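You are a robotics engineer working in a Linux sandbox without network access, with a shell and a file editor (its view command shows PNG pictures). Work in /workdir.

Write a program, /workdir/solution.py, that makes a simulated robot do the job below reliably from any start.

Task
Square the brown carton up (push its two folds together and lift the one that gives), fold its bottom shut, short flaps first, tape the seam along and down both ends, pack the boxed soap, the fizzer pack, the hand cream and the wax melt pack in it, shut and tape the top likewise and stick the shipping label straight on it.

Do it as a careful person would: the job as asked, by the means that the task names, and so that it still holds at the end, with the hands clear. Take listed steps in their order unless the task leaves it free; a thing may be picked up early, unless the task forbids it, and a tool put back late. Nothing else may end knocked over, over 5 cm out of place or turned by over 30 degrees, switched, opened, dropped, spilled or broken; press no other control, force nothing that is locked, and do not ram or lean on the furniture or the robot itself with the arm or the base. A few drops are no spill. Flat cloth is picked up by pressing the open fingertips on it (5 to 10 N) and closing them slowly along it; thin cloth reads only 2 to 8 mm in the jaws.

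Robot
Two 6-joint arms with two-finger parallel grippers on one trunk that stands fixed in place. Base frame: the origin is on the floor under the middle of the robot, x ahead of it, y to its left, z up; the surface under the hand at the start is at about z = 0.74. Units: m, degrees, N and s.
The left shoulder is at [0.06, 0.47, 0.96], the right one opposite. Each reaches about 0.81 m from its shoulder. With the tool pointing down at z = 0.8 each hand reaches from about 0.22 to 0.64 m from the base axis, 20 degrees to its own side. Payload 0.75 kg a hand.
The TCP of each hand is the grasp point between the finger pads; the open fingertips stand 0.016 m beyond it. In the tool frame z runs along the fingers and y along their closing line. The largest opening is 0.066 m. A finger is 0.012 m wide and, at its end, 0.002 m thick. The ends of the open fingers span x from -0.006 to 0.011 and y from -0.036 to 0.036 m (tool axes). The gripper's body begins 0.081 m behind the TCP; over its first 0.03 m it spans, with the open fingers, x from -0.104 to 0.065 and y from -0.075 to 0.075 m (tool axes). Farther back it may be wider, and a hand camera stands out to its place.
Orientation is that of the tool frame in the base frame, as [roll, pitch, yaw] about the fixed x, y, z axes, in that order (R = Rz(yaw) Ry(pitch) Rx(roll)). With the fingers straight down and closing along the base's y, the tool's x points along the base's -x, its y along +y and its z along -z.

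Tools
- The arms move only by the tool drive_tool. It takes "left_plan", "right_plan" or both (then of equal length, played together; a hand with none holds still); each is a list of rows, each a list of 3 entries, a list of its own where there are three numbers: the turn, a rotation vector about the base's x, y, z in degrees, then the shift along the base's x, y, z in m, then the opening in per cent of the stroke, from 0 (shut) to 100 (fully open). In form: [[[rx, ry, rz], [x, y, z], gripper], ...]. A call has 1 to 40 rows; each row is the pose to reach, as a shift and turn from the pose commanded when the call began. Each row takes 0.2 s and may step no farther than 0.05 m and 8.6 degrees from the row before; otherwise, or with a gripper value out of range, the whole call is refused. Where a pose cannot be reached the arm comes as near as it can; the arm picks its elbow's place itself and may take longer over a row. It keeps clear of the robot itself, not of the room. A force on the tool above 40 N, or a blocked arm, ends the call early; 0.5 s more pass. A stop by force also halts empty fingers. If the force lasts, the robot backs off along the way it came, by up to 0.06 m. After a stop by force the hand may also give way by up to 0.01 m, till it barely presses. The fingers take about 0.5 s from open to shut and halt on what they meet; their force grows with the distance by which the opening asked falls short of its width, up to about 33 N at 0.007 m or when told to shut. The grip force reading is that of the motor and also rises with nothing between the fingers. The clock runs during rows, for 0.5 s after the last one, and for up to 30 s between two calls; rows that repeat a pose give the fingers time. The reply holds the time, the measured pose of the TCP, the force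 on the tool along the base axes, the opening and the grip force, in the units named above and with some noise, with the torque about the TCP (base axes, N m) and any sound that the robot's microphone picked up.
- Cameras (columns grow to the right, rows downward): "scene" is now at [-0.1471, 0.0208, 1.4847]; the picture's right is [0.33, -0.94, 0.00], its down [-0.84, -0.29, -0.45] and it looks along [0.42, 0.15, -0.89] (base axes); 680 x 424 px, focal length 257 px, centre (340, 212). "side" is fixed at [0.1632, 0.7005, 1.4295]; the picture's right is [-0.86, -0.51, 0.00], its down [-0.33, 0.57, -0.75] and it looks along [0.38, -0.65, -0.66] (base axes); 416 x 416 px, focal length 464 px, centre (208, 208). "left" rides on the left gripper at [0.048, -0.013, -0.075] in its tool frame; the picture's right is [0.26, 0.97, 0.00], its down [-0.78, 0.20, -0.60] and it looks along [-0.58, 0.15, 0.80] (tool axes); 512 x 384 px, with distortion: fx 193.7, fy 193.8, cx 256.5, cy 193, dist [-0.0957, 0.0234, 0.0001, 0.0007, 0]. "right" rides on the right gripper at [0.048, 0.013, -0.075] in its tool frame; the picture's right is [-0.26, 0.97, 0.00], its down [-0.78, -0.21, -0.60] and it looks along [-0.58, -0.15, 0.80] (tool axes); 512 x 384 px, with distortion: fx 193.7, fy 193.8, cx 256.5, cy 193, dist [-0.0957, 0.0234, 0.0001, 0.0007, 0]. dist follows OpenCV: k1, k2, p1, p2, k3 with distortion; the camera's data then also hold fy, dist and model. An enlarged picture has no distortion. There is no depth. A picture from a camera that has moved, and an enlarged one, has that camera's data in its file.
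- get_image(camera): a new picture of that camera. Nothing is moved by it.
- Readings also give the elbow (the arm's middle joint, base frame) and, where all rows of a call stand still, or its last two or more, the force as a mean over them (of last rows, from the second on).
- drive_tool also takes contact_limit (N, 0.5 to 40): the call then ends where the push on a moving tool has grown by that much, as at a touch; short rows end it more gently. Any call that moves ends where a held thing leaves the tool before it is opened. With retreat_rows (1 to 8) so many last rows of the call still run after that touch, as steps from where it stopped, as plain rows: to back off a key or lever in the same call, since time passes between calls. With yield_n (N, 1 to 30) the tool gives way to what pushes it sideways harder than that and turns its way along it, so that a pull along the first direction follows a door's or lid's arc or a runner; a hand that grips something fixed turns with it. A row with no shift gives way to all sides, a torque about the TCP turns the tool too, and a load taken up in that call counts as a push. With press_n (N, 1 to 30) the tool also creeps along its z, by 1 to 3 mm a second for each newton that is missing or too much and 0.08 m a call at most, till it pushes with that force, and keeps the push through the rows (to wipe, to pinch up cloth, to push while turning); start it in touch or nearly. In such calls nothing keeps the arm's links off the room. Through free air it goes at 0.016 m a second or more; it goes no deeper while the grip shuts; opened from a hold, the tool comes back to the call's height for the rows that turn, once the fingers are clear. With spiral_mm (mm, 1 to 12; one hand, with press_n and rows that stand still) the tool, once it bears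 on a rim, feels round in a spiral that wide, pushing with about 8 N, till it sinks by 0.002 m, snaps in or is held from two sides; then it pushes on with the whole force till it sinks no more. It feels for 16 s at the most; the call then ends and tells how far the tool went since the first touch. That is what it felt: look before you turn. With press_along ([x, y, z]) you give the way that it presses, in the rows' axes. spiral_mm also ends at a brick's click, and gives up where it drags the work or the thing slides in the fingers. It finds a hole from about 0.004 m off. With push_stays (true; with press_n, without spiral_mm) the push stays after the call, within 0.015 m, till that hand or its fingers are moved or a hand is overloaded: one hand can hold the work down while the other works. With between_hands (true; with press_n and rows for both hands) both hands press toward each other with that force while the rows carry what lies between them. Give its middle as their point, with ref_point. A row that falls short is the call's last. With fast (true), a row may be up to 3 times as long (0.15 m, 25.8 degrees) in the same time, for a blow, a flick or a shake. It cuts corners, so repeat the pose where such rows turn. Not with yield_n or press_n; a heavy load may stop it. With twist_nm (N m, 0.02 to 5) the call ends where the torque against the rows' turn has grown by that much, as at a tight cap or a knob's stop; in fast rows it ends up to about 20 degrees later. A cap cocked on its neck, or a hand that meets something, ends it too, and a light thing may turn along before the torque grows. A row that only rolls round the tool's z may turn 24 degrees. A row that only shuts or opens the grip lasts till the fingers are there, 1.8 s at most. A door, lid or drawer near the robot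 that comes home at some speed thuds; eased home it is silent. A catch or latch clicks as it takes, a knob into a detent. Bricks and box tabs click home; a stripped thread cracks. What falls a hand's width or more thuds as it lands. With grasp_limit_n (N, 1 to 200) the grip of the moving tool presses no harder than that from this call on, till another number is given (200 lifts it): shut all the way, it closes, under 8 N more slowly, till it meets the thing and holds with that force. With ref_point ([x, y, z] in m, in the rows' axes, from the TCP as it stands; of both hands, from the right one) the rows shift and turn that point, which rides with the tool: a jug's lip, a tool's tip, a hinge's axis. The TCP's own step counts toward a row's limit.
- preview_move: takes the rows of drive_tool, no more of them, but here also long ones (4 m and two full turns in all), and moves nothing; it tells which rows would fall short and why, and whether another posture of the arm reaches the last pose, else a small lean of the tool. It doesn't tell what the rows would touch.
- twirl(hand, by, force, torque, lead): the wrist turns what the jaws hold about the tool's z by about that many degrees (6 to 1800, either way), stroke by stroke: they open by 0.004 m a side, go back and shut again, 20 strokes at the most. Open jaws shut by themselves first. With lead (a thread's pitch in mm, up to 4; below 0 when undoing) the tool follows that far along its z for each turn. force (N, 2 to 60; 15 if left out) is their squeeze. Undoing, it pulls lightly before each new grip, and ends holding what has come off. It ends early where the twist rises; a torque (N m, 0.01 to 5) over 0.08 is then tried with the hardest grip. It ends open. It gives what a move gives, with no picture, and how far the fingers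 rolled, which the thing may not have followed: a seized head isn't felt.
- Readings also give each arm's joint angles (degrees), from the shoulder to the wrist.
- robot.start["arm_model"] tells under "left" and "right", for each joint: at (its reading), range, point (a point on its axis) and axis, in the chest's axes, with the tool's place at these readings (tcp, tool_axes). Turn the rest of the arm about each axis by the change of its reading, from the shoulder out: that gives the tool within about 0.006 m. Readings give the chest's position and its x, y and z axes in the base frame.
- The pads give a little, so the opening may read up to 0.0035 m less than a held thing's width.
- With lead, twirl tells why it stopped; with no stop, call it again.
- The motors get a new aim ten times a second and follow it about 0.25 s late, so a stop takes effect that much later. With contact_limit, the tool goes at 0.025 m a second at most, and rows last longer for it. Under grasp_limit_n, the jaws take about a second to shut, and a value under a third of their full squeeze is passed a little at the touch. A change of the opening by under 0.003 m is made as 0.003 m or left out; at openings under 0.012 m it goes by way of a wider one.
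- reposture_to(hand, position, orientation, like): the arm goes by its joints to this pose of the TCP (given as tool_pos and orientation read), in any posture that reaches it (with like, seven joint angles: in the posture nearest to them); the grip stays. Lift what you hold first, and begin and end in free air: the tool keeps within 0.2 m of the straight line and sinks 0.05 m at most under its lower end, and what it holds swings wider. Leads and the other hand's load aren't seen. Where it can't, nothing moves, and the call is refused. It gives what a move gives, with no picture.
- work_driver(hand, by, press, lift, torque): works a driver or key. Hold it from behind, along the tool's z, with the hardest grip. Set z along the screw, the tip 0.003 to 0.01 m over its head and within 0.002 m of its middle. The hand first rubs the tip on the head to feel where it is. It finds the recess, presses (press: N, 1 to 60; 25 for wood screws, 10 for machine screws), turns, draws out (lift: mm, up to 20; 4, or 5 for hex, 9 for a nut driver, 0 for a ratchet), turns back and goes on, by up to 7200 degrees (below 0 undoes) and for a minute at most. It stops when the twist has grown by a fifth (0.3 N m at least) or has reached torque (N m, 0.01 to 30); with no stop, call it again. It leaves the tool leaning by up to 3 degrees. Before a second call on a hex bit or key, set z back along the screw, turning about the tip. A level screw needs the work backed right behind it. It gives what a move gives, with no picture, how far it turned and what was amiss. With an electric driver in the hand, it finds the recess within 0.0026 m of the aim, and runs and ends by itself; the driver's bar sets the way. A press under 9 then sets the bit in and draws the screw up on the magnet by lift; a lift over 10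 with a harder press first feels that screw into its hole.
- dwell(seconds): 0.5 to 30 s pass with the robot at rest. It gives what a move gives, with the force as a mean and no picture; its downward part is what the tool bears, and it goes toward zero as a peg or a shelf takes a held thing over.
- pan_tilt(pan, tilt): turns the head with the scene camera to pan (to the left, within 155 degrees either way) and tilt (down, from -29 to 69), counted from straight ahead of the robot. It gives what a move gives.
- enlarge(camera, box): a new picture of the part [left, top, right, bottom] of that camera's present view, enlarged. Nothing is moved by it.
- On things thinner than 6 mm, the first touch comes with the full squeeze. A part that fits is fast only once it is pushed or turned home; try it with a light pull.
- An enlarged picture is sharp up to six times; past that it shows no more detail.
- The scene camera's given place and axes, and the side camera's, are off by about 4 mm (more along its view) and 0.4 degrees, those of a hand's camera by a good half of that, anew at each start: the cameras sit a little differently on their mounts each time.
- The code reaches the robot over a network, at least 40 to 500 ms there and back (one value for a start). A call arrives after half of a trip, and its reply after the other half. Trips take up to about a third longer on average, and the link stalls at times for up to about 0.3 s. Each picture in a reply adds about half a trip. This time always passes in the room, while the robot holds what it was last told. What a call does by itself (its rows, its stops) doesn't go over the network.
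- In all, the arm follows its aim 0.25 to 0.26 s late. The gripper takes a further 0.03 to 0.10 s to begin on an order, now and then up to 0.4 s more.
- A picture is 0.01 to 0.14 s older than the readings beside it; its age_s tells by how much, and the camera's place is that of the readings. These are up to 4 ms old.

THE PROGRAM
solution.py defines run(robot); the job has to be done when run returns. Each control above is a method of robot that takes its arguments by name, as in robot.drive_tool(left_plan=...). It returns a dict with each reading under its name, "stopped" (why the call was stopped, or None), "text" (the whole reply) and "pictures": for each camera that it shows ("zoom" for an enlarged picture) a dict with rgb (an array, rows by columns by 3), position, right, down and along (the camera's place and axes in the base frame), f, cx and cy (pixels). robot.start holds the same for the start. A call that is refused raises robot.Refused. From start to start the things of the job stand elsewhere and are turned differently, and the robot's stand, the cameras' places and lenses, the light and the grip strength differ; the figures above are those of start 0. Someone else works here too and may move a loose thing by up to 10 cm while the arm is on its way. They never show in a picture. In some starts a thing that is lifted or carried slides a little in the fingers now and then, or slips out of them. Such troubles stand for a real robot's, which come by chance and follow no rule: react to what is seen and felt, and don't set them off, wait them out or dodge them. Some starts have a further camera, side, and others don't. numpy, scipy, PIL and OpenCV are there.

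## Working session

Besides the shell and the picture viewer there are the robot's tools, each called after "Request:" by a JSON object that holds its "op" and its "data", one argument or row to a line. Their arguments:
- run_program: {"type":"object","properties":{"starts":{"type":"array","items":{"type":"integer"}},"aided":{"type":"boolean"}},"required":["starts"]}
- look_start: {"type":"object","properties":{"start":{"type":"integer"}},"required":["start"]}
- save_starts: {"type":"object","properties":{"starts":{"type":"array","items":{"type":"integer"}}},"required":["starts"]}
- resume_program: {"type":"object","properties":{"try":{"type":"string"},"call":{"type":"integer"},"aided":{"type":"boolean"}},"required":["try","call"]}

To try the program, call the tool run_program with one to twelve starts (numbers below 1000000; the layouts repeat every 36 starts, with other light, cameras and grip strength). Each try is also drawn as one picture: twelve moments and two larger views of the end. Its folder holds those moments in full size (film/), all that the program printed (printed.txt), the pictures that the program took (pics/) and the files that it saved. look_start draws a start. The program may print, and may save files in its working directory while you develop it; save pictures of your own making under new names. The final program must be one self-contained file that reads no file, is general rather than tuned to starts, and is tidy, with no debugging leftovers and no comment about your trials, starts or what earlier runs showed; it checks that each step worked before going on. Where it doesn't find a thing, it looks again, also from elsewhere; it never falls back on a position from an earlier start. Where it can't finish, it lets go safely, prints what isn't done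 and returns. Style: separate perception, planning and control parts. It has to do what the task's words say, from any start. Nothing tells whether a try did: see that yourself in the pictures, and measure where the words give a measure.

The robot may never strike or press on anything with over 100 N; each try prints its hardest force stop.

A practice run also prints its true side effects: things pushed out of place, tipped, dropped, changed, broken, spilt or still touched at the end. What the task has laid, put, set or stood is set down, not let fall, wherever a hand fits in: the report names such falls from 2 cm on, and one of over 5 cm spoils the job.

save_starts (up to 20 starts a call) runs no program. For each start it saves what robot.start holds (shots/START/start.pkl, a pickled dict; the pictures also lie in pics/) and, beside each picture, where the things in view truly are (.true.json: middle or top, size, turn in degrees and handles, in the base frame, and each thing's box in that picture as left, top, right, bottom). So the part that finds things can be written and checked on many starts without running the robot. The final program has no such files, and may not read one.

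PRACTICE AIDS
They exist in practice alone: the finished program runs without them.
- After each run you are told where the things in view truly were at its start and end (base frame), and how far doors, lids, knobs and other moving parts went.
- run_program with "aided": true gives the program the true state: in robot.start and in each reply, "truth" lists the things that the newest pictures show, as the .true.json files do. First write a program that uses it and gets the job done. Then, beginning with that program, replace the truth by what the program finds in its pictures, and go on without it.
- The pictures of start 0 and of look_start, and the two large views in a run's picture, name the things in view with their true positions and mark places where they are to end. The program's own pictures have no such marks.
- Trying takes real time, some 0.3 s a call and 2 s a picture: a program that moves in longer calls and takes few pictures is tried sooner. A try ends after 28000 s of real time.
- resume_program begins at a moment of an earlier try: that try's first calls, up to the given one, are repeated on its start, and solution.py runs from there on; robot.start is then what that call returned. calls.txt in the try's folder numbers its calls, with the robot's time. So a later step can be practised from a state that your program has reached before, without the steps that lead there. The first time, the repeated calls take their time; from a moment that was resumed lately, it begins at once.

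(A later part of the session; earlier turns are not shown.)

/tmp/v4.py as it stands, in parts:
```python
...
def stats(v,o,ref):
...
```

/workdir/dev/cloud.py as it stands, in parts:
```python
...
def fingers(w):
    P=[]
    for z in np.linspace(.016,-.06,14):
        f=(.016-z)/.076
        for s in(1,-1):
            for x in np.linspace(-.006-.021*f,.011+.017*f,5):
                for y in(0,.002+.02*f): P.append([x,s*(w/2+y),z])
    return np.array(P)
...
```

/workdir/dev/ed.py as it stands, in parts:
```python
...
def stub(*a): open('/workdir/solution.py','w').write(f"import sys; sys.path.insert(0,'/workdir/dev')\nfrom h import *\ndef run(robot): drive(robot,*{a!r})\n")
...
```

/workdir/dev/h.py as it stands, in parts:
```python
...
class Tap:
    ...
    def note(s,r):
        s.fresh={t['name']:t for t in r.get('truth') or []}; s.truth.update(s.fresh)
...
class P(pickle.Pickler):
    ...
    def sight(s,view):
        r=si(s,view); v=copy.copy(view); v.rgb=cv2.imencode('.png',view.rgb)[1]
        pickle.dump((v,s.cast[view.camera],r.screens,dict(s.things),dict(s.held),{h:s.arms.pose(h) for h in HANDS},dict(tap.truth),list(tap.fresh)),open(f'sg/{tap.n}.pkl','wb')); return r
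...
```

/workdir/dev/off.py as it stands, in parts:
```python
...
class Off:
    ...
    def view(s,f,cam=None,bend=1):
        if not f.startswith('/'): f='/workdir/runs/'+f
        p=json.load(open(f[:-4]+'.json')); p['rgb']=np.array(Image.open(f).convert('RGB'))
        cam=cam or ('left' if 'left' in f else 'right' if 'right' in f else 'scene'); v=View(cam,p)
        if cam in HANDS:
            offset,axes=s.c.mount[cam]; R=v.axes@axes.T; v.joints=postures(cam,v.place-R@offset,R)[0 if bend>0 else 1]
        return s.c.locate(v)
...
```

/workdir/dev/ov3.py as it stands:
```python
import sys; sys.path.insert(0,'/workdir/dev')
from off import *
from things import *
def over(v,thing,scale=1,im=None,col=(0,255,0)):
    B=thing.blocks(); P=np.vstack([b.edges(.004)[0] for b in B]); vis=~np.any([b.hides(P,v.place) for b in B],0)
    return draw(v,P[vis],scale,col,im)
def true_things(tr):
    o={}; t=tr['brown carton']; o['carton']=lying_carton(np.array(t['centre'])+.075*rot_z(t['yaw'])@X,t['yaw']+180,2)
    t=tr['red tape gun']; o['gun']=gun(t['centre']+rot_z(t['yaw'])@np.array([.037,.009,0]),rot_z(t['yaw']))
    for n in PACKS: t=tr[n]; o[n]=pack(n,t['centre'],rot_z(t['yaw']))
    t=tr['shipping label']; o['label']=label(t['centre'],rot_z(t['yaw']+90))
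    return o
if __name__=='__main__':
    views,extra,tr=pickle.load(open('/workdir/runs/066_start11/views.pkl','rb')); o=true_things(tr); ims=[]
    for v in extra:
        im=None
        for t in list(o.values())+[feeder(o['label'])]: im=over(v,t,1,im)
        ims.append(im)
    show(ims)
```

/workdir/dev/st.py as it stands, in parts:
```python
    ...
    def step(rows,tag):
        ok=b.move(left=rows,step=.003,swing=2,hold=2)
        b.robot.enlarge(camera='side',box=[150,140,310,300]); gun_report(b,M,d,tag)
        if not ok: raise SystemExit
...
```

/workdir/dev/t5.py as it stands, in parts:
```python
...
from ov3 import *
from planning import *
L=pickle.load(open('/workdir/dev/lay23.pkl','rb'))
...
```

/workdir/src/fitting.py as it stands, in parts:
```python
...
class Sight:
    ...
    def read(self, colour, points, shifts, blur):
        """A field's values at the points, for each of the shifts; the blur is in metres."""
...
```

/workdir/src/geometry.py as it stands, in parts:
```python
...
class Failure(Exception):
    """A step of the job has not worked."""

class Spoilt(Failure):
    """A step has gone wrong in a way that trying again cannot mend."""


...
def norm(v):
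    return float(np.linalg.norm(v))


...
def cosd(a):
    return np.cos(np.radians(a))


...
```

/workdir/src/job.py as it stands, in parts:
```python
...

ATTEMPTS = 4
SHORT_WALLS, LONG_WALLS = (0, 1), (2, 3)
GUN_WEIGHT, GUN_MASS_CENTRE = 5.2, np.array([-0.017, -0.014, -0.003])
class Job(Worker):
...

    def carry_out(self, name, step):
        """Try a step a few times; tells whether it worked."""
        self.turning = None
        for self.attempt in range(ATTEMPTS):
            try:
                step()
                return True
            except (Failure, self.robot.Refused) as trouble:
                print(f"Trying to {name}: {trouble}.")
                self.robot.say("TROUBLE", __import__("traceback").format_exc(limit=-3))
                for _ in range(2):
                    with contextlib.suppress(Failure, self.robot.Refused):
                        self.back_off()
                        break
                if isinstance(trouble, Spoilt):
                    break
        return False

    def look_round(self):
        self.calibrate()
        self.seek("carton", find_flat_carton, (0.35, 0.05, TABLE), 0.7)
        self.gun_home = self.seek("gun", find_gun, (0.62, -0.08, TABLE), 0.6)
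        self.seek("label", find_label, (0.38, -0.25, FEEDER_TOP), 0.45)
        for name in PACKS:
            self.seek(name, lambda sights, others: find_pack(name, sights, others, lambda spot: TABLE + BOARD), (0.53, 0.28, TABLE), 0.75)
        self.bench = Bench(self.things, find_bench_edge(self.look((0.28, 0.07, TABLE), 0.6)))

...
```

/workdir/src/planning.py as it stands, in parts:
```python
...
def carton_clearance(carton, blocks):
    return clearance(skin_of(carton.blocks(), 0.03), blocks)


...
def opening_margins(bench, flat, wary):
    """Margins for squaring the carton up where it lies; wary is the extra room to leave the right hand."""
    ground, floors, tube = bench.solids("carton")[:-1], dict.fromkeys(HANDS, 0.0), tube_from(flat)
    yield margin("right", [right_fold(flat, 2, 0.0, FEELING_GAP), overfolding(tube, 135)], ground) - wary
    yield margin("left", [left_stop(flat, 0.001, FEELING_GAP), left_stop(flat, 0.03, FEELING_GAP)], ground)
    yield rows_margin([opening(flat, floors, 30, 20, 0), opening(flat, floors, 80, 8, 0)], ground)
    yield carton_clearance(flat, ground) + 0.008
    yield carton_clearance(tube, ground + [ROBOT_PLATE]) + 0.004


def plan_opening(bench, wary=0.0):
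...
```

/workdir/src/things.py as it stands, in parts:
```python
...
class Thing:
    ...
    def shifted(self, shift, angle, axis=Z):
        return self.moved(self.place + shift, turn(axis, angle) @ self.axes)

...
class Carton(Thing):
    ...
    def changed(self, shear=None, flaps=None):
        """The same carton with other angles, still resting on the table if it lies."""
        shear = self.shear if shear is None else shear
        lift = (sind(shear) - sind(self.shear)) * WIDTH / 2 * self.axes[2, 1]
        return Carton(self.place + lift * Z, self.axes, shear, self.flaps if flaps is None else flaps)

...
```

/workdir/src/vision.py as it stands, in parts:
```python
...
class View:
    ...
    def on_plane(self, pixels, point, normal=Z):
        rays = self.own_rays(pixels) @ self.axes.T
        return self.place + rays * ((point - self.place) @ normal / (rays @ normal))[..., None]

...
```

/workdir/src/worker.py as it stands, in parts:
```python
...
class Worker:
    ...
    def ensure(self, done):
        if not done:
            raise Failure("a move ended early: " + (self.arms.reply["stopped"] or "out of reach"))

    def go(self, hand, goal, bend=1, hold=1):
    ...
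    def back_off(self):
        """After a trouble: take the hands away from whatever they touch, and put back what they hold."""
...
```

Request:
{"op": "resume_program", "data": {
  "try": "087_start9",
  "call": 186,
  "aided": true
}}

```text
start 9: the program ran to its end; ended at 530 s after 10 calls; force stops 0; side effects: none; picture: runs/088_start9/film.png
truly, at the start (base frame, m): brown carton middle [0.416, 0.23, 0.742], turned -79.0 degrees; boxed soap middle [0.674, 0.38, 0.763], turned -98.0 degrees; brown carton inside top [0.372, 0.222, 0.818], turned -79.0 degrees; fizzer pack middle [0.66, 0.277, 0.767], turned -98.0 degrees; hand cream middle [0.755, 0.367, 0.764], turned -98.0 degrees; wax melt pack middle [0.739, 0.263, 0.761], turned -98.0 degrees; shipping label middle [0.42, -0.164, 0.815], turned -83.0 degrees; brown carton back bottom flap middle [0.356, 0.067, 0.751], turned to 0.0 degrees (shut 90.0, open 0.0); brown carton back wall middle [0.444, 0.083, 0.751], turned to 178.0 degrees (shut 90.0, open 0.0); brown carton front bottom flap middle [0.328, 0.214, 0.742], turned to 0.0 degrees (shut 90.0, open 0.0); brown carton left bottom flap middle [0.326, 0.249, 0.748], turned to 0.0 degrees (shut 90.0, open 0.0); label feeder middle [0.446, -0.161, 0.777], turned -83.0 degrees; brown carton back top flap middle [0.531, 0.1, 0.751], turned to 0.0 degrees (shut 90.0, open 0.0); brown carton left wall middle [0.409, 0.265, 0.748], turned to 2.0 degrees (shut 90.0, open 0.0); brown carton left top flap middle [0.492, 0.281, 0.748], turned to 0.0 degrees (shut 90.0, open 0.0); brown carton front top flap middle [0.503, 0.247, 0.742], turned to 0.0 degrees (shut 90.0, open 0.0)
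truly, at the end (base frame, m): brown carton middle [0.315, 0.094, 0.866], turned -138.0 degrees; boxed soap middle [0.674, 0.38, 0.763], turned -98.0 degrees; fizzer pack middle [0.66, 0.277, 0.767], turned -98.0 degrees; hand cream middle [0.755, 0.367, 0.764], turned -98.0 degrees; wax melt pack middle [0.739, 0.263, 0.761], turned -98.0 degrees; shipping label middle [0.42, -0.164, 0.815], turned -83.0 degrees; red tape gun middle [0.564, 0.023, 0.769], turned -75.0 degrees; brown carton left wall middle [0.448, 0.112, 0.866], turned to 89.0 degrees (shut 90.0, open 0.0); brown carton left top flap middle [0.448, 0.112, 0.782], turned to 0.0 degrees (shut 90.0, open 0.0); brown carton left bottom flap middle [0.42, 0.086, 0.914], turned to 89.3 degrees (shut 90.0, open 0.0); brown carton back wall middle [0.417, -0.021, 0.866], turned to 91.0 degrees (shut 90.0, open 0.0); brown carton back top flap middle [0.416, -0.021, 0.778], turned to 1.3 degrees (shut 90.0, open 0.0); brown carton back bottom flap middle [0.396, 0.001, 0.94], turned to 53.1 degrees (shut 90.0, open 0.0); brown carton front bottom flap middle [0.335, 0.071, 0.94], turned to 53.1 degrees (shut 90.0, open 0.0); label feeder middle [0.446, -0.161, 0.777], turned -83.0 degrees; brown carton right bottom flap middle [0.312, -0.014, 0.914], turned to 89.1 degrees (shut 90.0, open 0.0)
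truly, parts that move: brown carton back bottom flap turns from 90 (shut) to 0 (open) degrees: 0 at the start, -7.9 to 90.3 on the way, 53.1 at the end; brown carton back wall turns from 90 (shut) to 0 (open) degrees: 178 at the start, 45 to 178 on the way, 91 at the end; brown carton front bottom flap turns from 90 (shut) to 0 (open) degrees: 0 at the start, 0 to 90.3 on the way, 53.1 at the end; brown carton left bottom flap turns from 90 (shut) to 0 (open) degrees: 0 at the start, 0 to 147.2 on the way, 89.3 at the end; brown carton back top flap turns from 90 (shut) to 0 (open) degrees: 0 at the start, 0 to 3.3 on the way, 1.3 at the end; brown carton left wall turns from 90 (shut) to 0 (open) degrees: 2 at the start, 2 to 135 on the way, 89 at the end; brown carton left top flap turns from 90 (shut) to 0 (open) degrees: 0 at the start, 0 to 0 on the way, 0 at the end; brown carton front top flap turns from 90 (shut) to 0 (open) degrees: 0 at the start, -1.6 to 1.7 on the way, 0.8 at the end
522.9 [0.5643, 0.0397, 0.8091] 0.0218 32.3 [8.7, -6.1, -7.3] None [([0.591, 0.0, 0.81], 5)]
524.3 [0.5621, 0.0401, 0.8194] 0.0218 32.7 [7.9, -5.4, -7.5] None [([0.589, 0.0, 0.821], 4)]
525.6 [0.5629, 0.0435, 0.8287] 0.0218 32.5 [7.9, -5.1, -7.6] None [([0.59, 0.004, 0.83], 4)]
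527.0 [0.563, 0.046, 0.8384] 0.0218 32.5 [8.3, -4.4, -6.7] None [([0.59, 0.006, 0.84], 4)]
529.3 [0.565, 0.0478, 0.8611] 0.0 23.1 [-2.1, 0.6, 0.2] stopped in row 1 (left hand): the held thing left the tool; the commanded pose is now the measured one [([0.564, 0.023, 0.769], 0)]
```

```bash
cd /workdir && dev/p <<'E'
note('- run 087 start 9: gun left the fingers 3x, abruptly (088: steady at 32N, then gone at ~8cm up); not reported as a side effect. dev/s RUN = trouble summary')
stub('087_start9',8,99)
E
W=170 dev/l 087_start0 50 100 | head -30;  W=170 dev/l 087_start5 50 100 | head -30
```

```text
[50] seek fizzer pack (0.470,0.254,0.767 y86.2) | true [0.479 0.253 0.767] y-94.0 t0
[51] seek hand cream (0.558,0.349,0.764 y85.9) | true [0.568 0.349 0.764] y-94.0 t0
[52] seek wax melt pack (0.549,0.245,0.761 y85.9) | true [0.559 0.244 0.761] y-94.0 t0
[53] == 1 square the carton up
[53] plan square the carton up 4 (0.330,0.050,0.746 y83.0) sh2 fl[0, 0, 0, 0]
[57] track carton 1 (0.350,0.010,0.746 y85.6) sh2 fl[0, 0, 0, 0] | true [0.364, 0.083, 0.742] y-95.0 t0 lew=2
[62] track carton 6 (0.332,0.046,0.746 y82.6) sh2 fl[0, 0, 0, 0] | true [0.35, 0.119, 0.742] y-97.0 t0 lew=2
[65] track carton 2 (0.334,0.046,0.746 y83.0) sh2 fl[0, 0, 0, 0] | true [0.35, 0.119, 0.742] y-97.0 t0 lew=2
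[77] floors {'left': (0.0018480258573382855), 'right': (-0.0006174583057825256)}
[86] seek carton (0.340,0.105,0.817 y81.8) sh80 fl[0, 0, 0, 0] | true [0.348, 0.113, 0.742] y-98.0 t0 lew=82 riw=82
[96] seek carton (0.339,0.091,0.818 y81.5) sh85 fl[0, 0, 0, 0] | true [0.346, 0.087, 0.742] y-99.0 t0 lew=89 riw=89
[96] == 2 stand it bottom up
[98] track fizzer pack 21 (0.472,0.266,0.767 y82.2) | true [0.481 0.266 0.767] y-98.0 t0
[98] plan stand the carton up 13 (0.335,0.030,0.866 y45.0) sh90 fl[0, 0, 0, 0]
[100] track carton 0 (0.340,0.091,0.818 y81.5) sh85 fl[0, 0, 0, 0] | true [0.346, 0.087, 0.742] y-99.0 t0 lew=89 riw=89
[50] seek fizzer pack (0.572,0.218,0.767 y8.9) | true [0.576 0.218 0.767] y9.0 t0
[51] seek hand cream (0.460,0.283,0.764 y8.8) | true [0.463 0.283 0.764] y9.0 t0
[52] seek wax melt pack (0.563,0.298,0.761 y8.9) | true [0.567 0.297 0.761] y9.0 t0
[53] == 1 square the carton up
[53] plan square the carton up 9 (0.330,-0.017,0.746 y83.0) sh2 fl[0, 0, 0, 0]
[56] track carton 0 (0.350,-0.060,0.746 y90.2) sh2 fl[0, 0, 0, 0] | true [0.353, 0.015, 0.742] y-90.0 t0 lew=2
[61] track carton 14 (0.338,-0.023,0.746 y85.2) sh2 fl[0, 0, 0, 0] | true [0.347, 0.051, 0.742] y-95.0 t0 lew=2
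[65] track carton 0 (0.338,-0.023,0.746 y85.2) sh2 fl[0, 0, 0, 0] | true [0.347, 0.051, 0.742] y-95.0 t0 lew=2
[78] floors {'right': (-0.0008754539855783117), 'left': (0.0013627895809135717)}
[87] seek carton (0.342,0.038,0.817 y84.7) sh80 fl[0, 0, 0, 0] | true [0.344, 0.046, 0.743] y-96.0 t0 lew=82 riw=82
[97] seek carton (0.345,0.053,0.818 y84.4) sh85 fl[0, 0, 0, 0] | true [0.347, 0.051, 0.742] y-95.0 t0 lew=89 riw=89
[97] == 2 stand it bottom up
[99] track boxed soap 29 (0.474,0.214,0.763 y0.4) | true [0.478 0.213 0.763] y0.0 t0
[100] track hand cream 0 (0.460,0.283,0.764 y8.8) | true [0.463 0.283 0.764] y9.0 t0
[100] plan stand the carton up 11 (0.335,0.000,0.866 y45.0) sh90 fl[0, 0, 0, 0]
```

```bash
cd /workdir && grep -n "class Failure" -A8 src/geometry.py && dev/p <<'E'
s=open('/workdir/src/geometry.py').read()
i=s.index('class Spoilt')
s=s[:i]+'''class Slipped(Failure):
    """A held thing has left the fingers."""


'''+s[i:]
open('/workdir/src/geometry.py','w').write(s)
sub('worker','''        if not done:
            raise Failure("a move ended early: " + (self.arms.reply["stopped"] or "out of reach"))
''','''        reason = self.arms.reply["stopped"] or "out of reach"
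        if not done:
            raise (Slipped if "left the tool" in reason else Failure)("a move ended early: " + reason)
''')
sub('job','ATTEMPTS = 4\n','ATTEMPTS, SLIPS = 4, 8  # failures and slips that a step may have\n')
betw('job','    def carry_out','    def look_round','''    def carry_out(self, name, step):
        """Try a step a few times; tells whether it worked."""
        self.turning, self.attempt, slips = None, 0, 0
        while self.attempt - slips < ATTEMPTS and slips < SLIPS:
            try:
                step()
                return True
            except (Failure, self.robot.Refused) as trouble:
                print(f"Trying to {name}: {trouble}.")
                self.robot.say("TROUBLE", __import__("traceback").format_exc(limit=-3))
                for _ in range(2):
                    with contextlib.suppress(Failure, self.robot.Refused):
                        self.back_off()
                        break
                if isinstance(trouble, Spoilt):
                    break
                self.attempt, slips = self.attempt + 1, slips + isinstance(trouble, Slipped)
        return False

''')
sub('planning','''    yield carton_clearance(tube, ground + [ROBOT_PLATE]) + 0.004
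''','''    yield carton_clearance(tube, ground + [ROBOT_PLATE]) + 0.004
    yield carton_clearance(tube.changed(135).shifted(WIDTH / 2 * cosd(45) * tube.axes[:, 0], 0), ground) + 0.015
''')
E
cat dev/t5.py | head -30; python dev/t5.py 2>&1 | tail -25
```

```text
21:class Failure(Exception):
22-    """A step of the job has not worked."""
23-
24-
25-class Spoilt(Failure):
26-    """A step has gone wrong in a way that trying again cannot mend."""
27-
28-
29-def unit(v):
import sys,time; sys.path.insert(0,'/workdir/dev')
from ov3 import *
from planning import *
L=pickle.load(open('/workdir/dev/lay23.pkl','rb'))
f=lambda t:f'({t.place[0]:.3f},{t.place[1]:.3f},{t.yaw:.0f})'
for k in [int(a) for a in sys.argv[1:]] or range(23):
    o=dict(L[k]); clutter=o.pop('clutter'); b=Bench(o,o.pop('edge')); t0=time.time()
    flat,m=plan_opening(b); ground=b.solids('carton')[:-1]; fl=dict.fromkeys(HANDS,0.)
    F=b.things['feeder'].blocks()+b.things['label'].blocks(); B=all_blocks(b.things[n] for n in ('board',*PACKS)); 
    r=margin('right',[right_fold(flat,2,.0,.008)],F); r2=margin('right',[overfolding(tube_from(flat),135)],ground); l=margin('left',[left_stop(flat,.001,.012),left_stop(flat,.03,.012)],ground)
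    print(f"{k:2} edge {b.edge:.3f} feeder{f(b.things['feeder'])} board{f(b.things['board'])} -> {f(flat)} m{m*1000:.0f} R{r*1000:.0f} R2 {r2*1000:.0f} L{l*1000:.0f} C{carton_clearance(flat,B)*1000:.0f} {time.time()-t0:.0f}s",flush=True)
 0 edge 0.240 feeder(0.320,-0.256,-10) board(0.523,0.300,86) -> (0.330,0.050,97) m8 R10 R2 45 L30 C6 4s
 1 edge 0.232 feeder(0.323,-0.207,-4) board(0.486,0.358,17) -> (0.330,0.095,90) m4 R6 R2 47 L27 C-4 3s
 2 edge 0.236 feeder(0.366,-0.224,2) board(0.646,0.374,-9) -> (0.330,0.088,90) m13 R13 R2 47 L38 C92 0s
 3 edge 0.228 feeder(0.333,-0.325,0) board(0.610,0.258,77) -> (0.330,-0.017,90) m12 R12 R2 54 L30 C60 0s
 4 edge 0.248 feeder(0.338,-0.268,-5) board(0.556,0.275,70) -> (0.330,0.043,97) m13 R13 R2 46 L29 C17 0s
 5 edge 0.232 feeder(0.333,-0.325,0) board(0.520,0.250,9) -> (0.330,-0.017,83) m9 R11 R2 47 L25 C8 5s
 6 edge 0.236 feeder(0.383,-0.225,0) board(0.486,0.336,-7) -> (0.330,0.080,90) m10 R10 R2 47 L33 C2 3s
 7 edge 0.240 feeder(0.358,-0.165,5) board(0.510,0.376,-76) -> (0.330,0.140,97) m10 R10 R2 42 L38 C9 4s
 8 edge 0.272 feeder(0.383,-0.175,0) board(0.647,0.263,3) -> (0.342,0.065,83) m-4 R-0 R2 47 L-5 C59 3s
 9 edge 0.266 feeder(0.420,-0.164,7) board(0.707,0.322,82) -> (0.336,0.103,83) m16 R23 R2 49 L29 C100 0s
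10 edge 0.272 feeder(0.395,-0.325,13) board(0.619,0.235,7) -> (0.342,-0.017,90) m13 R13 R2 57 L32 C58 0s
11 edge 0.246 feeder(0.361,-0.267,-13) board(0.621,0.219,-59) -> (0.330,0.020,76) m14 R14 R2 49 L38 C59 0s
12 edge 0.234 feeder(0.344,-0.288,-2) board(0.549,0.299,-2) -> (0.330,0.020,90) m12 R12 R2 47 L34 C25 0s
13 edge 0.234 feeder(0.413,-0.158,-13) board(0.549,0.413,-15) -> (0.330,0.103,83) m12 R30 R2 50 L38 C84 0s
14 edge 0.226 feeder(0.333,-0.325,0) board(0.590,0.241,73) -> (0.330,-0.017,90) m12 R12 R2 54 L30 C33 0s
15 edge 0.226 feeder(0.333,-0.325,0) board(0.598,0.227,85) -> (0.330,-0.017,90) m12 R12 R2 54 L30 C59 0s
16 edge 0.230 feeder(0.333,-0.325,0) board(0.555,0.268,-17) -> (0.330,-0.017,90) m12 R12 R2 54 L30 C53 0s
17 edge 0.240 feeder(0.443,-0.273,-2) board(0.552,0.292,88) -> (0.330,0.065,90) m22 R48 R2 47 L38 C18 0s
18 edge 0.236 feeder(0.333,-0.275,0) board(0.617,0.197,80) -> (0.330,0.035,90) m13 R13 R2 47 L35 C69 0s
19 edge 0.224 feeder(0.360,-0.326,8) board(0.428,0.272,-12) -> (0.330,-0.025,97) m7 R7 R2 61 L8 C23 4s
20 edge 0.228 feeder(0.364,-0.313,-9) board(0.556,0.229,19) -> (0.330,0.005,90) m12 R13 R2 53 L32 C8 0s
21 edge 0.236 feeder(0.355,-0.187,0) board(0.612,0.370,-13) -> (0.330,0.125,90) m13 R13 R2 47 L38 C44 0s
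22 edge 0.228 feeder(0.328,-0.334,0) board(0.448,0.249,-31) -> (0.330,-0.032,97) m5 R5 R2 59 L17 C6 4s
```

Request:
{"op": "resume_program", "data": {
  "try": "087_start9",
  "call": 357,
  "aided": true
}}

```text
start 9: the program ran to its end; ended at 1139 s after 9 calls; force stops 2, the hardest at 41 N; side effects: tape gun on the floor; picture: runs/089_start9/film.png
truly, at the start (base frame, m): brown carton middle [0.416, 0.23, 0.742], turned -79.0 degrees; boxed soap middle [0.674, 0.38, 0.763], turned -98.0 degrees; brown carton inside top [0.372, 0.222, 0.818], turned -79.0 degrees; fizzer pack middle [0.66, 0.277, 0.767], turned -98.0 degrees; hand cream middle [0.755, 0.367, 0.764], turned -98.0 degrees; wax melt pack middle [0.739, 0.263, 0.761], turned -98.0 degrees; shipping label middle [0.42, -0.164, 0.815], turned -83.0 degrees; brown carton back bottom flap middle [0.356, 0.067, 0.751], turned to 0.0 degrees (shut 90.0, open 0.0); brown carton back wall middle [0.444, 0.083, 0.751], turned to 178.0 degrees (shut 90.0, open 0.0); brown carton front bottom flap middle [0.328, 0.214, 0.742], turned to 0.0 degrees (shut 90.0, open 0.0); brown carton left bottom flap middle [0.326, 0.249, 0.748], turned to 0.0 degrees (shut 90.0, open 0.0); label feeder middle [0.446, -0.161, 0.777], turned -83.0 degrees; brown carton back top flap middle [0.531, 0.1, 0.751], turned to 0.0 degrees (shut 90.0, open 0.0); brown carton left wall middle [0.409, 0.265, 0.748], turned to 2.0 degrees (shut 90.0, open 0.0); brown carton left top flap middle [0.492, 0.281, 0.748], turned to 0.0 degrees (shut 90.0, open 0.0); brown carton front top flap middle [0.503, 0.247, 0.742], turned to 0.0 degrees (shut 90.0, open 0.0)
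truly, at the end (base frame, m): brown carton middle [0.464, 0.061, 0.866], turned -174.0 degrees; boxed soap middle [0.674, 0.38, 0.763], turned -98.0 degrees; brown carton inside top [0.473, -0.015, 0.911], turned -174.0 degrees; fizzer pack middle [0.66, 0.277, 0.767], turned -98.0 degrees; hand cream middle [0.755, 0.367, 0.764], turned -98.0 degrees; wax melt pack middle [0.739, 0.263, 0.761], turned -98.0 degrees; shipping label middle [0.42, -0.165, 0.815], turned -83.0 degrees; brown carton front bottom flap middle [0.466, 0.045, 0.952], turned to 24.8 degrees (shut 90.0, open 0.0); brown carton left bottom flap middle [0.546, -0.007, 0.914], turned to 89.3 degrees (shut 90.0, open 0.0); brown carton back bottom flap middle [0.478, -0.061, 0.94], turned to 53.8 degrees (shut 90.0, open 0.0); brown carton left wall middle [0.584, -0.003, 0.866], turned to 89.7 degrees (shut 90.0, open 0.0); brown carton right bottom flap middle [0.4, -0.023, 0.914], turned to 89.1 degrees (shut 90.0, open 0.0); brown carton back wall middle [0.481, -0.091, 0.866], turned to 90.3 degrees (shut 90.0, open 0.0); brown carton left top flap middle [0.584, -0.003, 0.782], turned to 0.6 degrees (shut 90.0, open 0.0); brown carton right wall middle [0.362, -0.028, 0.866], turned to 89.7 degrees (shut 90.0, open 0.0); brown carton back top flap middle [0.481, -0.093, 0.778], turned to -2.7 degrees (shut 90.0, open 0.0)
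truly, parts that move: brown carton back bottom flap turns from 90 (shut) to 0 (open) degrees: 0 at the start, 0 to 90.6 on the way, 53.8 at the end; brown carton back wall turns from 90 (shut) to 0 (open) degrees: 178 at the start, 87.6 to 178 on the way, 90.3 at the end; brown carton front bottom flap turns from 90 (shut) to 0 (open) degrees: 0 at the start, 0 to 90.3 on the way, 24.8 at the end; brown carton left bottom flap turns from 90 (shut) to 0 (open) degrees: 0 at the start, 0 to 94.7 on the way, 89.3 at the end; brown carton back top flap turns from 90 (shut) to 0 (open) degrees: 0 at the start, -7.8 to 1.3 on the way, -2.7 at the end; brown carton left wall turns from 90 (shut) to 0 (open) degrees: 2 at the start, 2 to 92.4 on the way, 89.7 at the end; brown carton left top flap turns from 90 (shut) to 0 (open) degrees: 0 at the start, 0 to 0.6 on the way, 0.6 at the end; brown carton front top flap turns from 90 (shut) to 0 (open) degrees: 0 at the start, -0.4 to 5.7 on the way, -0 at the end
CRASH Traceback (most recent call last):
  File "/workdir/src/finding.py", line 48, in find_gun
    hubs = blobs(sights[0], "red", GUN_HEIGHT + HUB_TOP, 0.0008)[:4]
           ~~~~~^^^^^^^^^^^^^^^^^^^^^^^^^^^^^^^^^^^^^^^^^^^^^^^^
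  File "/workdir/src/fitting.py", line 184, in blobs
    places = sight.view.on_plane(middles[1:], height * Z)
  File "/workdir/src/vision.py", line 50, in on_plane
    rays = self.own_rays(pixels) @ self.axes.T
           ~~~~~~~~~~~~~^^^^^^^^
  File "/workdir/src/vision.py", line 45, in own_rays
    flat = cv2.undistortPointsIter(flat, np.eye(3), self.dist, None, None, (cv2.TERM_CRITERIA_COUNT, 20, 0))
cv2.error: OpenCV(4.12.0) /io/opencv/modules/calib3d/src/undistort.dispatch.cpp:347: error: (-215:Assertion failed) CV_IS_MAT(_src) && CV_IS_MAT(_dst) && (_src->rows == 1 || _src->cols == 1) && (_dst->rows == 1 || _dst->cols == 1) && _src->cols + _src->rows - 1 == _dst->rows + _dst->cols - 1 && (CV_MAT_TYPE(_src->type) == CV_32FC2 || CV_MAT_TYPE(_src->type) == CV_64FC2) && (CV_MAT_TYPE(_dst->type) == CV_32FC2 || CV_MAT_TYPE(_dst->type) == CV_64FC2) in function 'cvUndistortPointsInternal'


FAILED 8 pack the four things call 366
```

```bash
cd /workdir && dev/p <<'E'
sub('fitting','''    places = sight.view.on_plane(middles[1:], height * Z)
    areas = stats[1:, cv2.CC_STAT_AREA] * (np.linalg.norm(places - sight.view.place, axis=1) / sight.view.focal[0]) ** 2
    return [places[i] for i in np.argsort(-areas) if areas[i] > least]''','''    places = sight.view.on_plane(middles, height * Z)
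    areas = stats[:, cv2.CC_STAT_AREA] * (np.linalg.norm(places - sight.view.place, axis=1) / sight.view.focal[0]) ** 2
    return [places[i] for i in np.argsort(-areas) if i > 0 and areas[i] > least]''')
sub('fitting','    count, _, stats, middles','    _, _, stats, middles')
note('- resume_program is NOT faithful in slip starts (089 diverged). run whole starts instead')
stub(None,0,99)
E
sed -i 's/|Failure|/|Failure|Slipped|Spoilt|rror|Refused|/' dev/s; cat src/vision.py | sed -n 1,75p
```

```text
from control import *
import cv2
from scipy import sparse
from scipy.sparse.linalg import spsolve
from scipy.spatial import KDTree

# ======================================================================
# Perception: cameras and their calibration
# ======================================================================


class View:
    """A picture with the place, axes (right, down, along) and lens of its camera."""

    def __init__(self, camera, picture):
        self.camera = camera
        self.rgb = np.asarray(picture["rgb"])
        self.place = np.array(picture["position"], float)
        self.axes = Rotation.from_matrix(np.column_stack([picture[k] for k in ("right", "down", "along")])).as_matrix()
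        self.told = self.place, self.axes
        self.joints = None
        self.focal = np.array([picture["f"], picture.get("fy", picture["f"])])
        self.middle = np.array([picture["cx"], picture["cy"]])
        self.dist = np.array(picture.get("dist", np.zeros(5)), float)
        self.size = np.array(self.rgb.shape[1::-1])

    def pixels_of(self, x, y, depth):
        """Column and row of points that are given in the camera's axes."""
        depth = np.maximum(depth, 1e-3)
        x, y = x / depth, y / depth
        if self.dist.any():
            k1, k2, p1, p2, k3 = self.dist.tolist()
            r = np.minimum(x * x + y * y, 9)
            s = 1 + r * (k1 + r * (k2 + r * k3))
            x, y = x * s + 2 * p1 * x * y + p2 * (r + 2 * x * x), y * s + p1 * (r + 2 * y * y) + 2 * p2 * x * y
        return float(self.middle[0]) + float(self.focal[0]) * x, float(self.middle[1]) + float(self.focal[1]) * y

    def project(self, points):
        return np.stack(self.pixels_of(*np.moveaxis((np.asarray(points, float) - self.place) @ self.axes, -1, 0)), -1)

    def own_rays(self, pixels):
        """Unit rays through pixels, in the camera's axes."""
        flat = ((np.asarray(pixels, float) - self.middle) / self.focal).reshape(-1, 1, 2)
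        if self.dist.any():
            flat = cv2.undistortPointsIter(flat, np.eye(3), self.dist, None, None, (cv2.TERM_CRITERIA_COUNT, 20, 0))
        rays = np.column_stack([flat[:, 0], np.ones(len(flat))])
        return (rays / np.linalg.norm(rays, axis=1, keepdims=True)).reshape(np.shape(pixels)[:-1] + (3,))

    def on_plane(self, pixels, point, normal=Z):
        rays = self.own_rays(pixels) @ self.axes.T
        return self.place + rays * ((point - self.place) @ normal / (rays @ normal))[..., None]

    def inside(self, pixels, margin=1):
        return ((pixels > margin) & (pixels < self.size - margin)).all(-1)

    def sample(self, points, image=None):
        """Colours (or values of an image of the picture's size) where a grid of points shows."""
        uv = (self.project(points) - 0.5).astype(np.float32)
        return cv2.remap(self.rgb if image is None else image, uv[..., 0], uv[..., 1], cv2.INTER_LINEAR,
                         borderMode=cv2.BORDER_REPLICATE)


class Cameras:
    """Takes pictures and puts their cameras where they truly are."""

    def __init__(self, robot, arms):
        self.robot, self.arms = robot, arms
        self.error = {camera: np.zeros(6) for camera in HANDS + ("scene",)}  # shift (m) and turn (degrees)
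        self.mount, self.whole = {}, None
        for h in HANDS:
            p, R = arms.read_pose(h)
            view = View(h, robot.start["pictures"][h])
            self.mount[h] = R.T @ (view.place - p), R.T @ view.axes

    def locate(self, view):
```

Request:
{"op": "run_program", "data": {
  "starts": [9,6,7],
  "aided": true
}}

```text
start 9: the program ran to its end; ended at 1390 s after 483 calls; force stops 0; side effects: none; picture: runs/090_start9/film.png
truly, at the start (base frame, m): brown carton middle [0.416, 0.23, 0.742], turned -79.0 degrees; boxed soap middle [0.674, 0.38, 0.763], turned -98.0 degrees; brown carton inside top [0.372, 0.222, 0.818], turned -79.0 degrees; fizzer pack middle [0.66, 0.277, 0.767], turned -98.0 degrees; hand cream middle [0.755, 0.367, 0.764], turned -98.0 degrees; wax melt pack middle [0.739, 0.263, 0.761], turned -98.0 degrees; shipping label middle [0.42, -0.164, 0.815], turned -83.0 degrees; brown carton back bottom flap middle [0.356, 0.067, 0.751], turned to 0.0 degrees (shut 90.0, open 0.0); brown carton back wall middle [0.444, 0.083, 0.751], turned to 178.0 degrees (shut 90.0, open 0.0); brown carton front bottom flap middle [0.328, 0.214, 0.742], turned to 0.0 degrees (shut 90.0, open 0.0); brown carton left bottom flap middle [0.326, 0.249, 0.748], turned to 0.0 degrees (shut 90.0, open 0.0); label feeder middle [0.446, -0.161, 0.777], turned -83.0 degrees; brown carton back top flap middle [0.531, 0.1, 0.751], turned to 0.0 degrees (shut 90.0, open 0.0); brown carton left wall middle [0.409, 0.265, 0.748], turned to 2.0 degrees (shut 90.0, open 0.0); brown carton left top flap middle [0.492, 0.281, 0.748], turned to 0.0 degrees (shut 90.0, open 0.0); brown carton front top flap middle [0.503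, 0.247, 0.742], turned to 0.0 degrees (shut 90.0, open 0.0)
truly, at the end (base frame, m): brown carton middle [0.431, -0.034, 0.792], turned -131.0 degrees; boxed soap middle [0.37, -0.037, 0.762], turned 45.0 degrees; brown carton inside top [0.373, 0.016, 0.748], turned -131.0 degrees; fizzer pack middle [0.342, 0.036, 0.765], turned -127.0 degrees; hand cream middle [0.437, 0.023, 0.763], turned -131.0 degrees; wax melt pack middle [0.714, 0.294, 0.761], turned -105.0 degrees; shipping label middle [0.42, -0.164, 0.815], turned -83.0 degrees; pink rosette middle [0.588, 0.574, 0.786], turned -90.0 degrees; hat box price card middle [0.662, 0.57, 0.783], turned -90.0 degrees
truly, parts that move: brown carton back bottom flap turns from 90 (shut) to 0 (open) degrees: 0 at the start, -8.3 to 90.3 on the way, 90.1 at the end; brown carton back wall turns from 90 (shut) to 0 (open) degrees: 178 at the start, 45 to 178 on the way, 87.7 at the end; brown carton front bottom flap turns from 90 (shut) to 0 (open) degrees: 0 at the start, 0 to 90.3 on the way, 90.1 at the end; brown carton left bottom flap turns from 90 (shut) to 0 (open) degrees: 0 at the start, 0 to 147.3 on the way, 89.8 at the end; brown carton back top flap turns from 90 (shut) to 0 (open) degrees: 0 at the start, -109.5 to 1.9 on the way, -62.8 at the end; brown carton left wall turns from 90 (shut) to 0 (open) degrees: 2 at the start, 2 to 135 on the way, 92.3 at the end; brown carton left top flap turns from 90 (shut) to 0 (open) degrees: 0 at the start, 0 to 0 on the way, -0 at the end; brown carton front top flap turns from 90 (shut) to 0 (open) degrees: 0 at the start, -109.7 to 2 on the way, -63.4 at the end
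Trying to tape the bottom: the tape gun's knob is not between the fingers.
Trying to tape the bottom: a move ended early: stopped in row 24 (right hand): the held thing left the tool; the commanded pose is now the measured one.
Trying to pack the four things: the wax melt pack is not between the fingers.
Trying to pack the four things: the wax melt pack is not between the fingers.
Trying to pack the four things: the wax melt pack is not between the fingers.
Trying to pack the four things: the wax melt pack is not between the fingers.
FAILED 8 pack the four things call 483

start 6: the program ran to its end; ended at 1288 s after 402 calls; force stops 0; side effects: none; picture: runs/090_start6/film.png
truly, at the start (base frame, m): brown carton middle [0.403, 0.115, 0.742], turned -90.0 degrees; boxed soap middle [0.429, 0.302, 0.763], turned -7.0 degrees; brown carton inside top [0.358, 0.115, 0.818], turned -90.0 degrees; fizzer pack middle [0.532, 0.29, 0.767], turned -7.0 degrees; hand cream middle [0.44, 0.384, 0.764], turned -7.0 degrees; wax melt pack middle [0.544, 0.369, 0.761], turned -7.0 degrees; shipping label middle [0.383, -0.225, 0.815], turned -90.0 degrees; brown carton back bottom flap middle [0.314, -0.035, 0.751], turned to 0.0 degrees (shut 90.0, open 0.0); brown carton back wall middle [0.403, -0.035, 0.751], turned to 178.0 degrees (shut 90.0, open 0.0); brown carton front bottom flap middle [0.314, 0.115, 0.742], turned to 0.0 degrees (shut 90.0, open 0.0); brown carton left bottom flap middle [0.318, 0.15, 0.748], turned to 0.0 degrees (shut 90.0, open 0.0); brown carton left wall middle [0.403, 0.15, 0.748], turned to 2.0 degrees (shut 90.0, open 0.0); brown carton back top flap middle [0.492, -0.035, 0.751], turned to 0.0 degrees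 (shut 90.0, open 0.0); label feeder middle [0.409, -0.225, 0.777], turned -90.0 degrees; pink rosette middle [0.538, 0.524, 0.786], turned -90.0 degrees; brown carton front top flap middle [0.492, 0.115, 0.742], turned to 0.0 degrees (shut 90.0, open 0.0)
truly, at the end (base frame, m): brown carton middle [0.429, -0.022, 0.792], turned -130.0 degrees; boxed soap middle [0.367, -0.027, 0.762], turned 50.0 degrees; brown carton inside top [0.37, 0.027, 0.748], turned -130.0 degrees; fizzer pack middle [0.534, 0.302, 0.767], turned -6.0 degrees; hand cream middle [0.428, 0.042, 0.763], turned -129.0 degrees; wax melt pack middle [0.539, 0.384, 0.761], turned -16.0 degrees; shipping label middle [0.383, -0.225, 0.815], turned -90.0 degrees; pink rosette middle [0.538, 0.524, 0.786], turned -90.0 degrees; hat box price card middle [0.612, 0.52, 0.783], turned -90.0 degrees; greeting card pick middle [0.678, 0.522, 0.805], turned -90.0 degrees; green foam riser middle [0.618, 0.627, 0.777], turned -90.0 degrees
truly, parts that move: brown carton back bottom flap turns from 90 (shut) to 0 (open) degrees: 0 at the start, -7.6 to 90.3 on the way, 90.2 at the end; brown carton back wall turns from 90 (shut) to 0 (open) degrees: 178 at the start, 45 to 178 on the way, 87.7 at the end; brown carton front bottom flap turns from 90 (shut) to 0 (open) degrees: 0 at the start, 0 to 90.3 on the way, 90.2 at the end; brown carton left bottom flap turns from 90 (shut) to 0 (open) degrees: 0 at the start, 0 to 147.4 on the way, 89.9 at the end; brown carton left wall turns from 90 (shut) to 0 (open) degrees: 2 at the start, 2 to 135 on the way, 92.3 at the end; brown carton back top flap turns from 90 (shut) to 0 (open) degrees: 0 at the start, -111.1 to 3.1 on the way, -64.2 at the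 end; brown carton front top flap turns from 90 (shut) to 0 (open) degrees: 0 at the start, -110 to 3.4 on the way, -63.5 at the end; brown carton left top flap turns from 90 (shut) to 0 (open) degrees: 0 at the start, 0 to 1.5 on the way, 1.1 at the end
Trying to square the carton up: the fold did not give.
Trying to pack the four things: there is no room to put the wax melt pack in.
Trying to pack the four things: there is no room to put the wax melt pack in.
Trying to pack the four things: there is no room to put the wax melt pack in.
Trying to pack the four things: there is no room to put the wax melt pack in.
FAILED 8 pack the four things call 402

start 7: the program ran to its end; ended at 404 s after 152 calls; force stops 0; side effects: none; picture: runs/090_start7/film.png
truly, at the start (base frame, m): brown carton middle [0.262, 0.183, 0.742], turned -69.0 degrees; boxed soap middle [0.562, 0.334, 0.763], turned 104.0 degrees; brown carton inside top [0.22, 0.167, 0.818], turned -69.0 degrees; fizzer pack middle [0.536, 0.435, 0.767], turned 104.0 degrees; hand cream middle [0.482, 0.316, 0.764], turned 104.0 degrees; wax melt pack middle [0.458, 0.418, 0.761], turned 104.0 degrees; shipping label middle [0.358, -0.165, 0.815], turned -85.0 degrees; brown carton back wall middle [0.317, 0.044, 0.751], turned to 178.0 degrees (shut 90.0, open 0.0); brown carton back bottom flap middle [0.234, 0.012, 0.751], turned to 0.0 degrees (shut 90.0, open 0.0); brown carton back top flap middle [0.399, 0.076, 0.751], turned to 0.0 degrees (shut 90.0, open 0.0); label feeder middle [0.384, -0.163, 0.777], turned -85.0 degrees; brown carton front bottom flap middle [0.179, 0.151, 0.742], turned to 0.0 degrees (shut 90.0, open 0.0); brown carton left bottom flap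 middle [0.17, 0.185, 0.748], turned to 0.0 degrees (shut 90.0, open 0.0); brown carton left wall middle [0.249, 0.216, 0.748], turned to 2.0 degrees (shut 90.0, open 0.0); brown carton front top flap middle [0.345, 0.216, 0.742], turned to 0.0 degrees (shut 90.0, open 0.0); pink rosette middle [0.438, 0.574, 0.786], turned -90.0 degrees
truly, at the end (base frame, m): boxed soap middle [0.602, 0.355, 0.763], turned 118.0 degrees; brown carton inside top [0.295, 0.183, 0.818], turned -102.0 degrees; fizzer pack middle [0.553, 0.446, 0.767], turned 119.0 degrees; hand cream middle [0.529, 0.318, 0.764], turned 118.0 degrees; wax melt pack middle [0.481, 0.41, 0.761], turned 119.0 degrees; shipping label middle [0.358, -0.167, 0.815], turned -86.0 degrees; pink rosette middle [0.438, 0.574, 0.786], turned -90.0 degrees; greeting card pick middle [0.578, 0.572, 0.805], turned -90.0 degrees; hat box price card middle [0.512, 0.57, 0.783], turned -90.0 degrees; green foam riser middle [0.518, 0.677, 0.777], turned -90.0 degrees; trimmings board middle [0.548, 0.635, 0.759], turned -90.0 degrees; red soap rose middle [0.649, 0.567, 0.789], turned -90.0 degrees; pink soap rose middle [0.651, 0.635, 0.789], turned -90.0 degrees; pink soap rose middle [0.651, 0.702, 0.789], turned -90.0 degrees
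truly, parts that move: brown carton back wall turns from 90 (shut) to 0 (open) degrees: 178 at the start, 169.5 to 178 on the way, 178 at the end; brown carton back bottom flap turns from 90 (shut) to 0 (open) degrees: 0 at the start, -0.3 to 9.6 on the way, -0.3 at the end; brown carton back top flap turns from 90 (shut) to 0 (open) degrees: 0 at the start, 0 to 0.5 on the way, 0.4 at the end; brown carton front bottom flap turns from 90 (shut) to 0 (open) degrees: 0 at the start, 0 to 0.5 on the way, 0.3 at the end; brown carton left bottom flap turns from 90 (shut) to 0 (open) degrees: 0 at the start, -0.1 to 0 on the way, -0 at the end; brown carton left wall turns from 90 (shut) to 0 (open) degrees: 2 at the start, 2 to 10.5 on the way, 2 at the end; brown carton front top flap turns from 90 (shut) to 0 (open) degrees: 0 at the start, 0 to 0.2 on the way, 0.2 at the end; brown carton left top flap turns from 90 (shut) to 0 (open) degrees: 0 at the start, 0 to 0.1 on the way, 0.1 at the end
Trying to square the carton up: a move ended early: out of reach.
Trying to square the carton up: a move ended early: out of reach.
Trying to square the carton up: the carton has not opened.
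Trying to square the carton up: the fold did not give.
FAILED 1 square the carton up call 152
```

```bash
cd /workdir; W=175 dev/l 090_start7 46 155 | grep -v -E "seek (boxed|fizzer|hand|wax|label|gun)"; W=135 dev/t 090_start7 54 64; python dev/v.py 090_start7 46p
```

```text
[46] seek carton (0.295,0.113,0.746 y111.5) sh2 fl[0, 0, 0, 0] | true 
[53] == 1 square the carton up
[53] plan square the carton up 10 (0.330,0.140,0.746 y97.0) sh2 fl[0, 0, 0, 0]
[56] track carton 0 (0.295,0.113,0.746 y111.5) sh2 fl[0, 0, 0, 0] | true lew=2
[58] drive_tool ["left hand out of reach, approached as far as the arm can: row 2 (row 2: the arm would meet the robot's body; short by 0.009 m and 0.0 degrees)"]
[58] TROUBLE Traceback (most recent call last):
[67] seek carton (0.300,0.112,0.746 y109.0) sh2 fl[0, 0, 0, 0] | true [0.27, 0.184, 0.742] y-71.0 t0
[67] plan square the carton up 7 (0.330,0.140,0.746 y97.0) sh2 fl[0, 0, 0, 0]
[71] track carton 1 (0.300,0.112,0.746 y109.1) sh2 fl[0, 0, 0, 0] | true lew=2
[73] drive_tool ["left hand out of reach, approached as far as the arm can: row 2 (row 2: the arm would meet the robot's body; short by 0.008 m and 0.0 degrees)"]
[73] TROUBLE Traceback (most recent call last):
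[82] seek carton (0.305,0.111,0.746 y107.3) sh2 fl[0, 0, 0, 0] | true [0.278, 0.183, 0.742] y-73.0 t0
[82] plan square the carton up 4 (0.330,0.118,0.746 y76.0) sh2 fl[0, 0, 0, 0]
[85] track carton 0 (0.305,0.111,0.746 y107.3) sh2 fl[0, 0, 0, 0] | true lew=2
[90] track carton 6 (0.335,0.116,0.746 y76.6) sh2 fl[0, 0, 0, 0] | true lew=2
[93] track carton 1 (0.335,0.117,0.746 y76.7) sh2 fl[0, 0, 0, 0] | true lew=2
[104] floors {'left': (0.00390779604941177), 'right': (0.0009927377391880654)}
[113] seek carton (0.329,0.101,0.746 y77.9) sh2 fl[0, 0, 0, 0] | true lew=2
[113] TROUBLE Traceback (most recent call last):
[120] seek carton (0.328,0.100,0.746 y78.2) sh2 fl[0, 0, 0, 0] | true [0.339, 0.174, 0.742] y-102.0 t0
[120] plan square the carton up 4 (0.345,0.148,0.746 y76.0) sh2 fl[0, 0, 0, 0]
[123] track carton 0 (0.328,0.100,0.746 y78.1) sh2 fl[0, 0, 0, 0] | true [0.339, 0.174, 0.742] y-102.0 t0 lew=2
[128] track carton 5 (0.344,0.144,0.746 y75.2) sh2 fl[0, 0, 0, 0] | true lew=2 riw=2
[132] track carton 0 (0.344,0.144,0.746 y75.2) sh2 fl[0, 0, 0, 0] | true lew=2 riw=2
[142] floors {'left': (0.00421840831352571), 'right': (0.0013772994079617727)}
[146] TROUBLE Traceback (most recent call last):
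[152] FAILED
[54] L p[245.4,240.7,803.6] lag[-0.0,-1.6,0.6] push[0,0,0] F[1,0,2] w0 | [0.262, 0.183, 0.742] y-69.0 t0 lew=2
[55] R p[338.4,1.6,805.8] lag[0.5,0.4,-0.3] push[0,0,0] F[-3,-4,0] w0 | [0.262, 0.183, 0.742] y-69.0 t0 lew=2
[57] L p[244.0,241.2,773.9] lag[0.9,-2.1,0.3] push[0,0,0] F[0,0,1] w0 R p[338.7,1.0,776.0] lag[-0.3,1.0,-0.5] push[0,0,0] F[1,0,2] w0 |
[58] L p[243.5,241.5,770.6] lag[0.0,0.0,0.0] push[0,0,0] F[0,1,8] w0 R p[339.0,0.5,770.1] lag[0.0,0.0,0.0] push[0,0,0] F[-4,-8,13] w0 |
[59] L p[242.0,241.0,770.2] lag[1.5,0.4,0.4] push[0,0,0] F[-1,1,6] w13 | lew=2
[60] R p[338.9,1.9,770.3] lag[0.1,-0.9,-0.0] push[0,0,0] F[-3,-5,14] w12 | lew=2
[61] L p[237.1,253.0,896.0] lag[3.4,-3.7,4.0] push[0,0,0] F[0,1,-4] w13 | lew=2
[62] R p[339.4,-21.9,875.6] lag[7.4,3.1,20.0] push[0,0,0] F[-1,0,-4] w13 | lew=2
[63] L p[339.1,603.3,1091.4] lag[5.4,-0.6,3.1] push[0,0,0] F[0,-1,-2] w13 | lew=2
```

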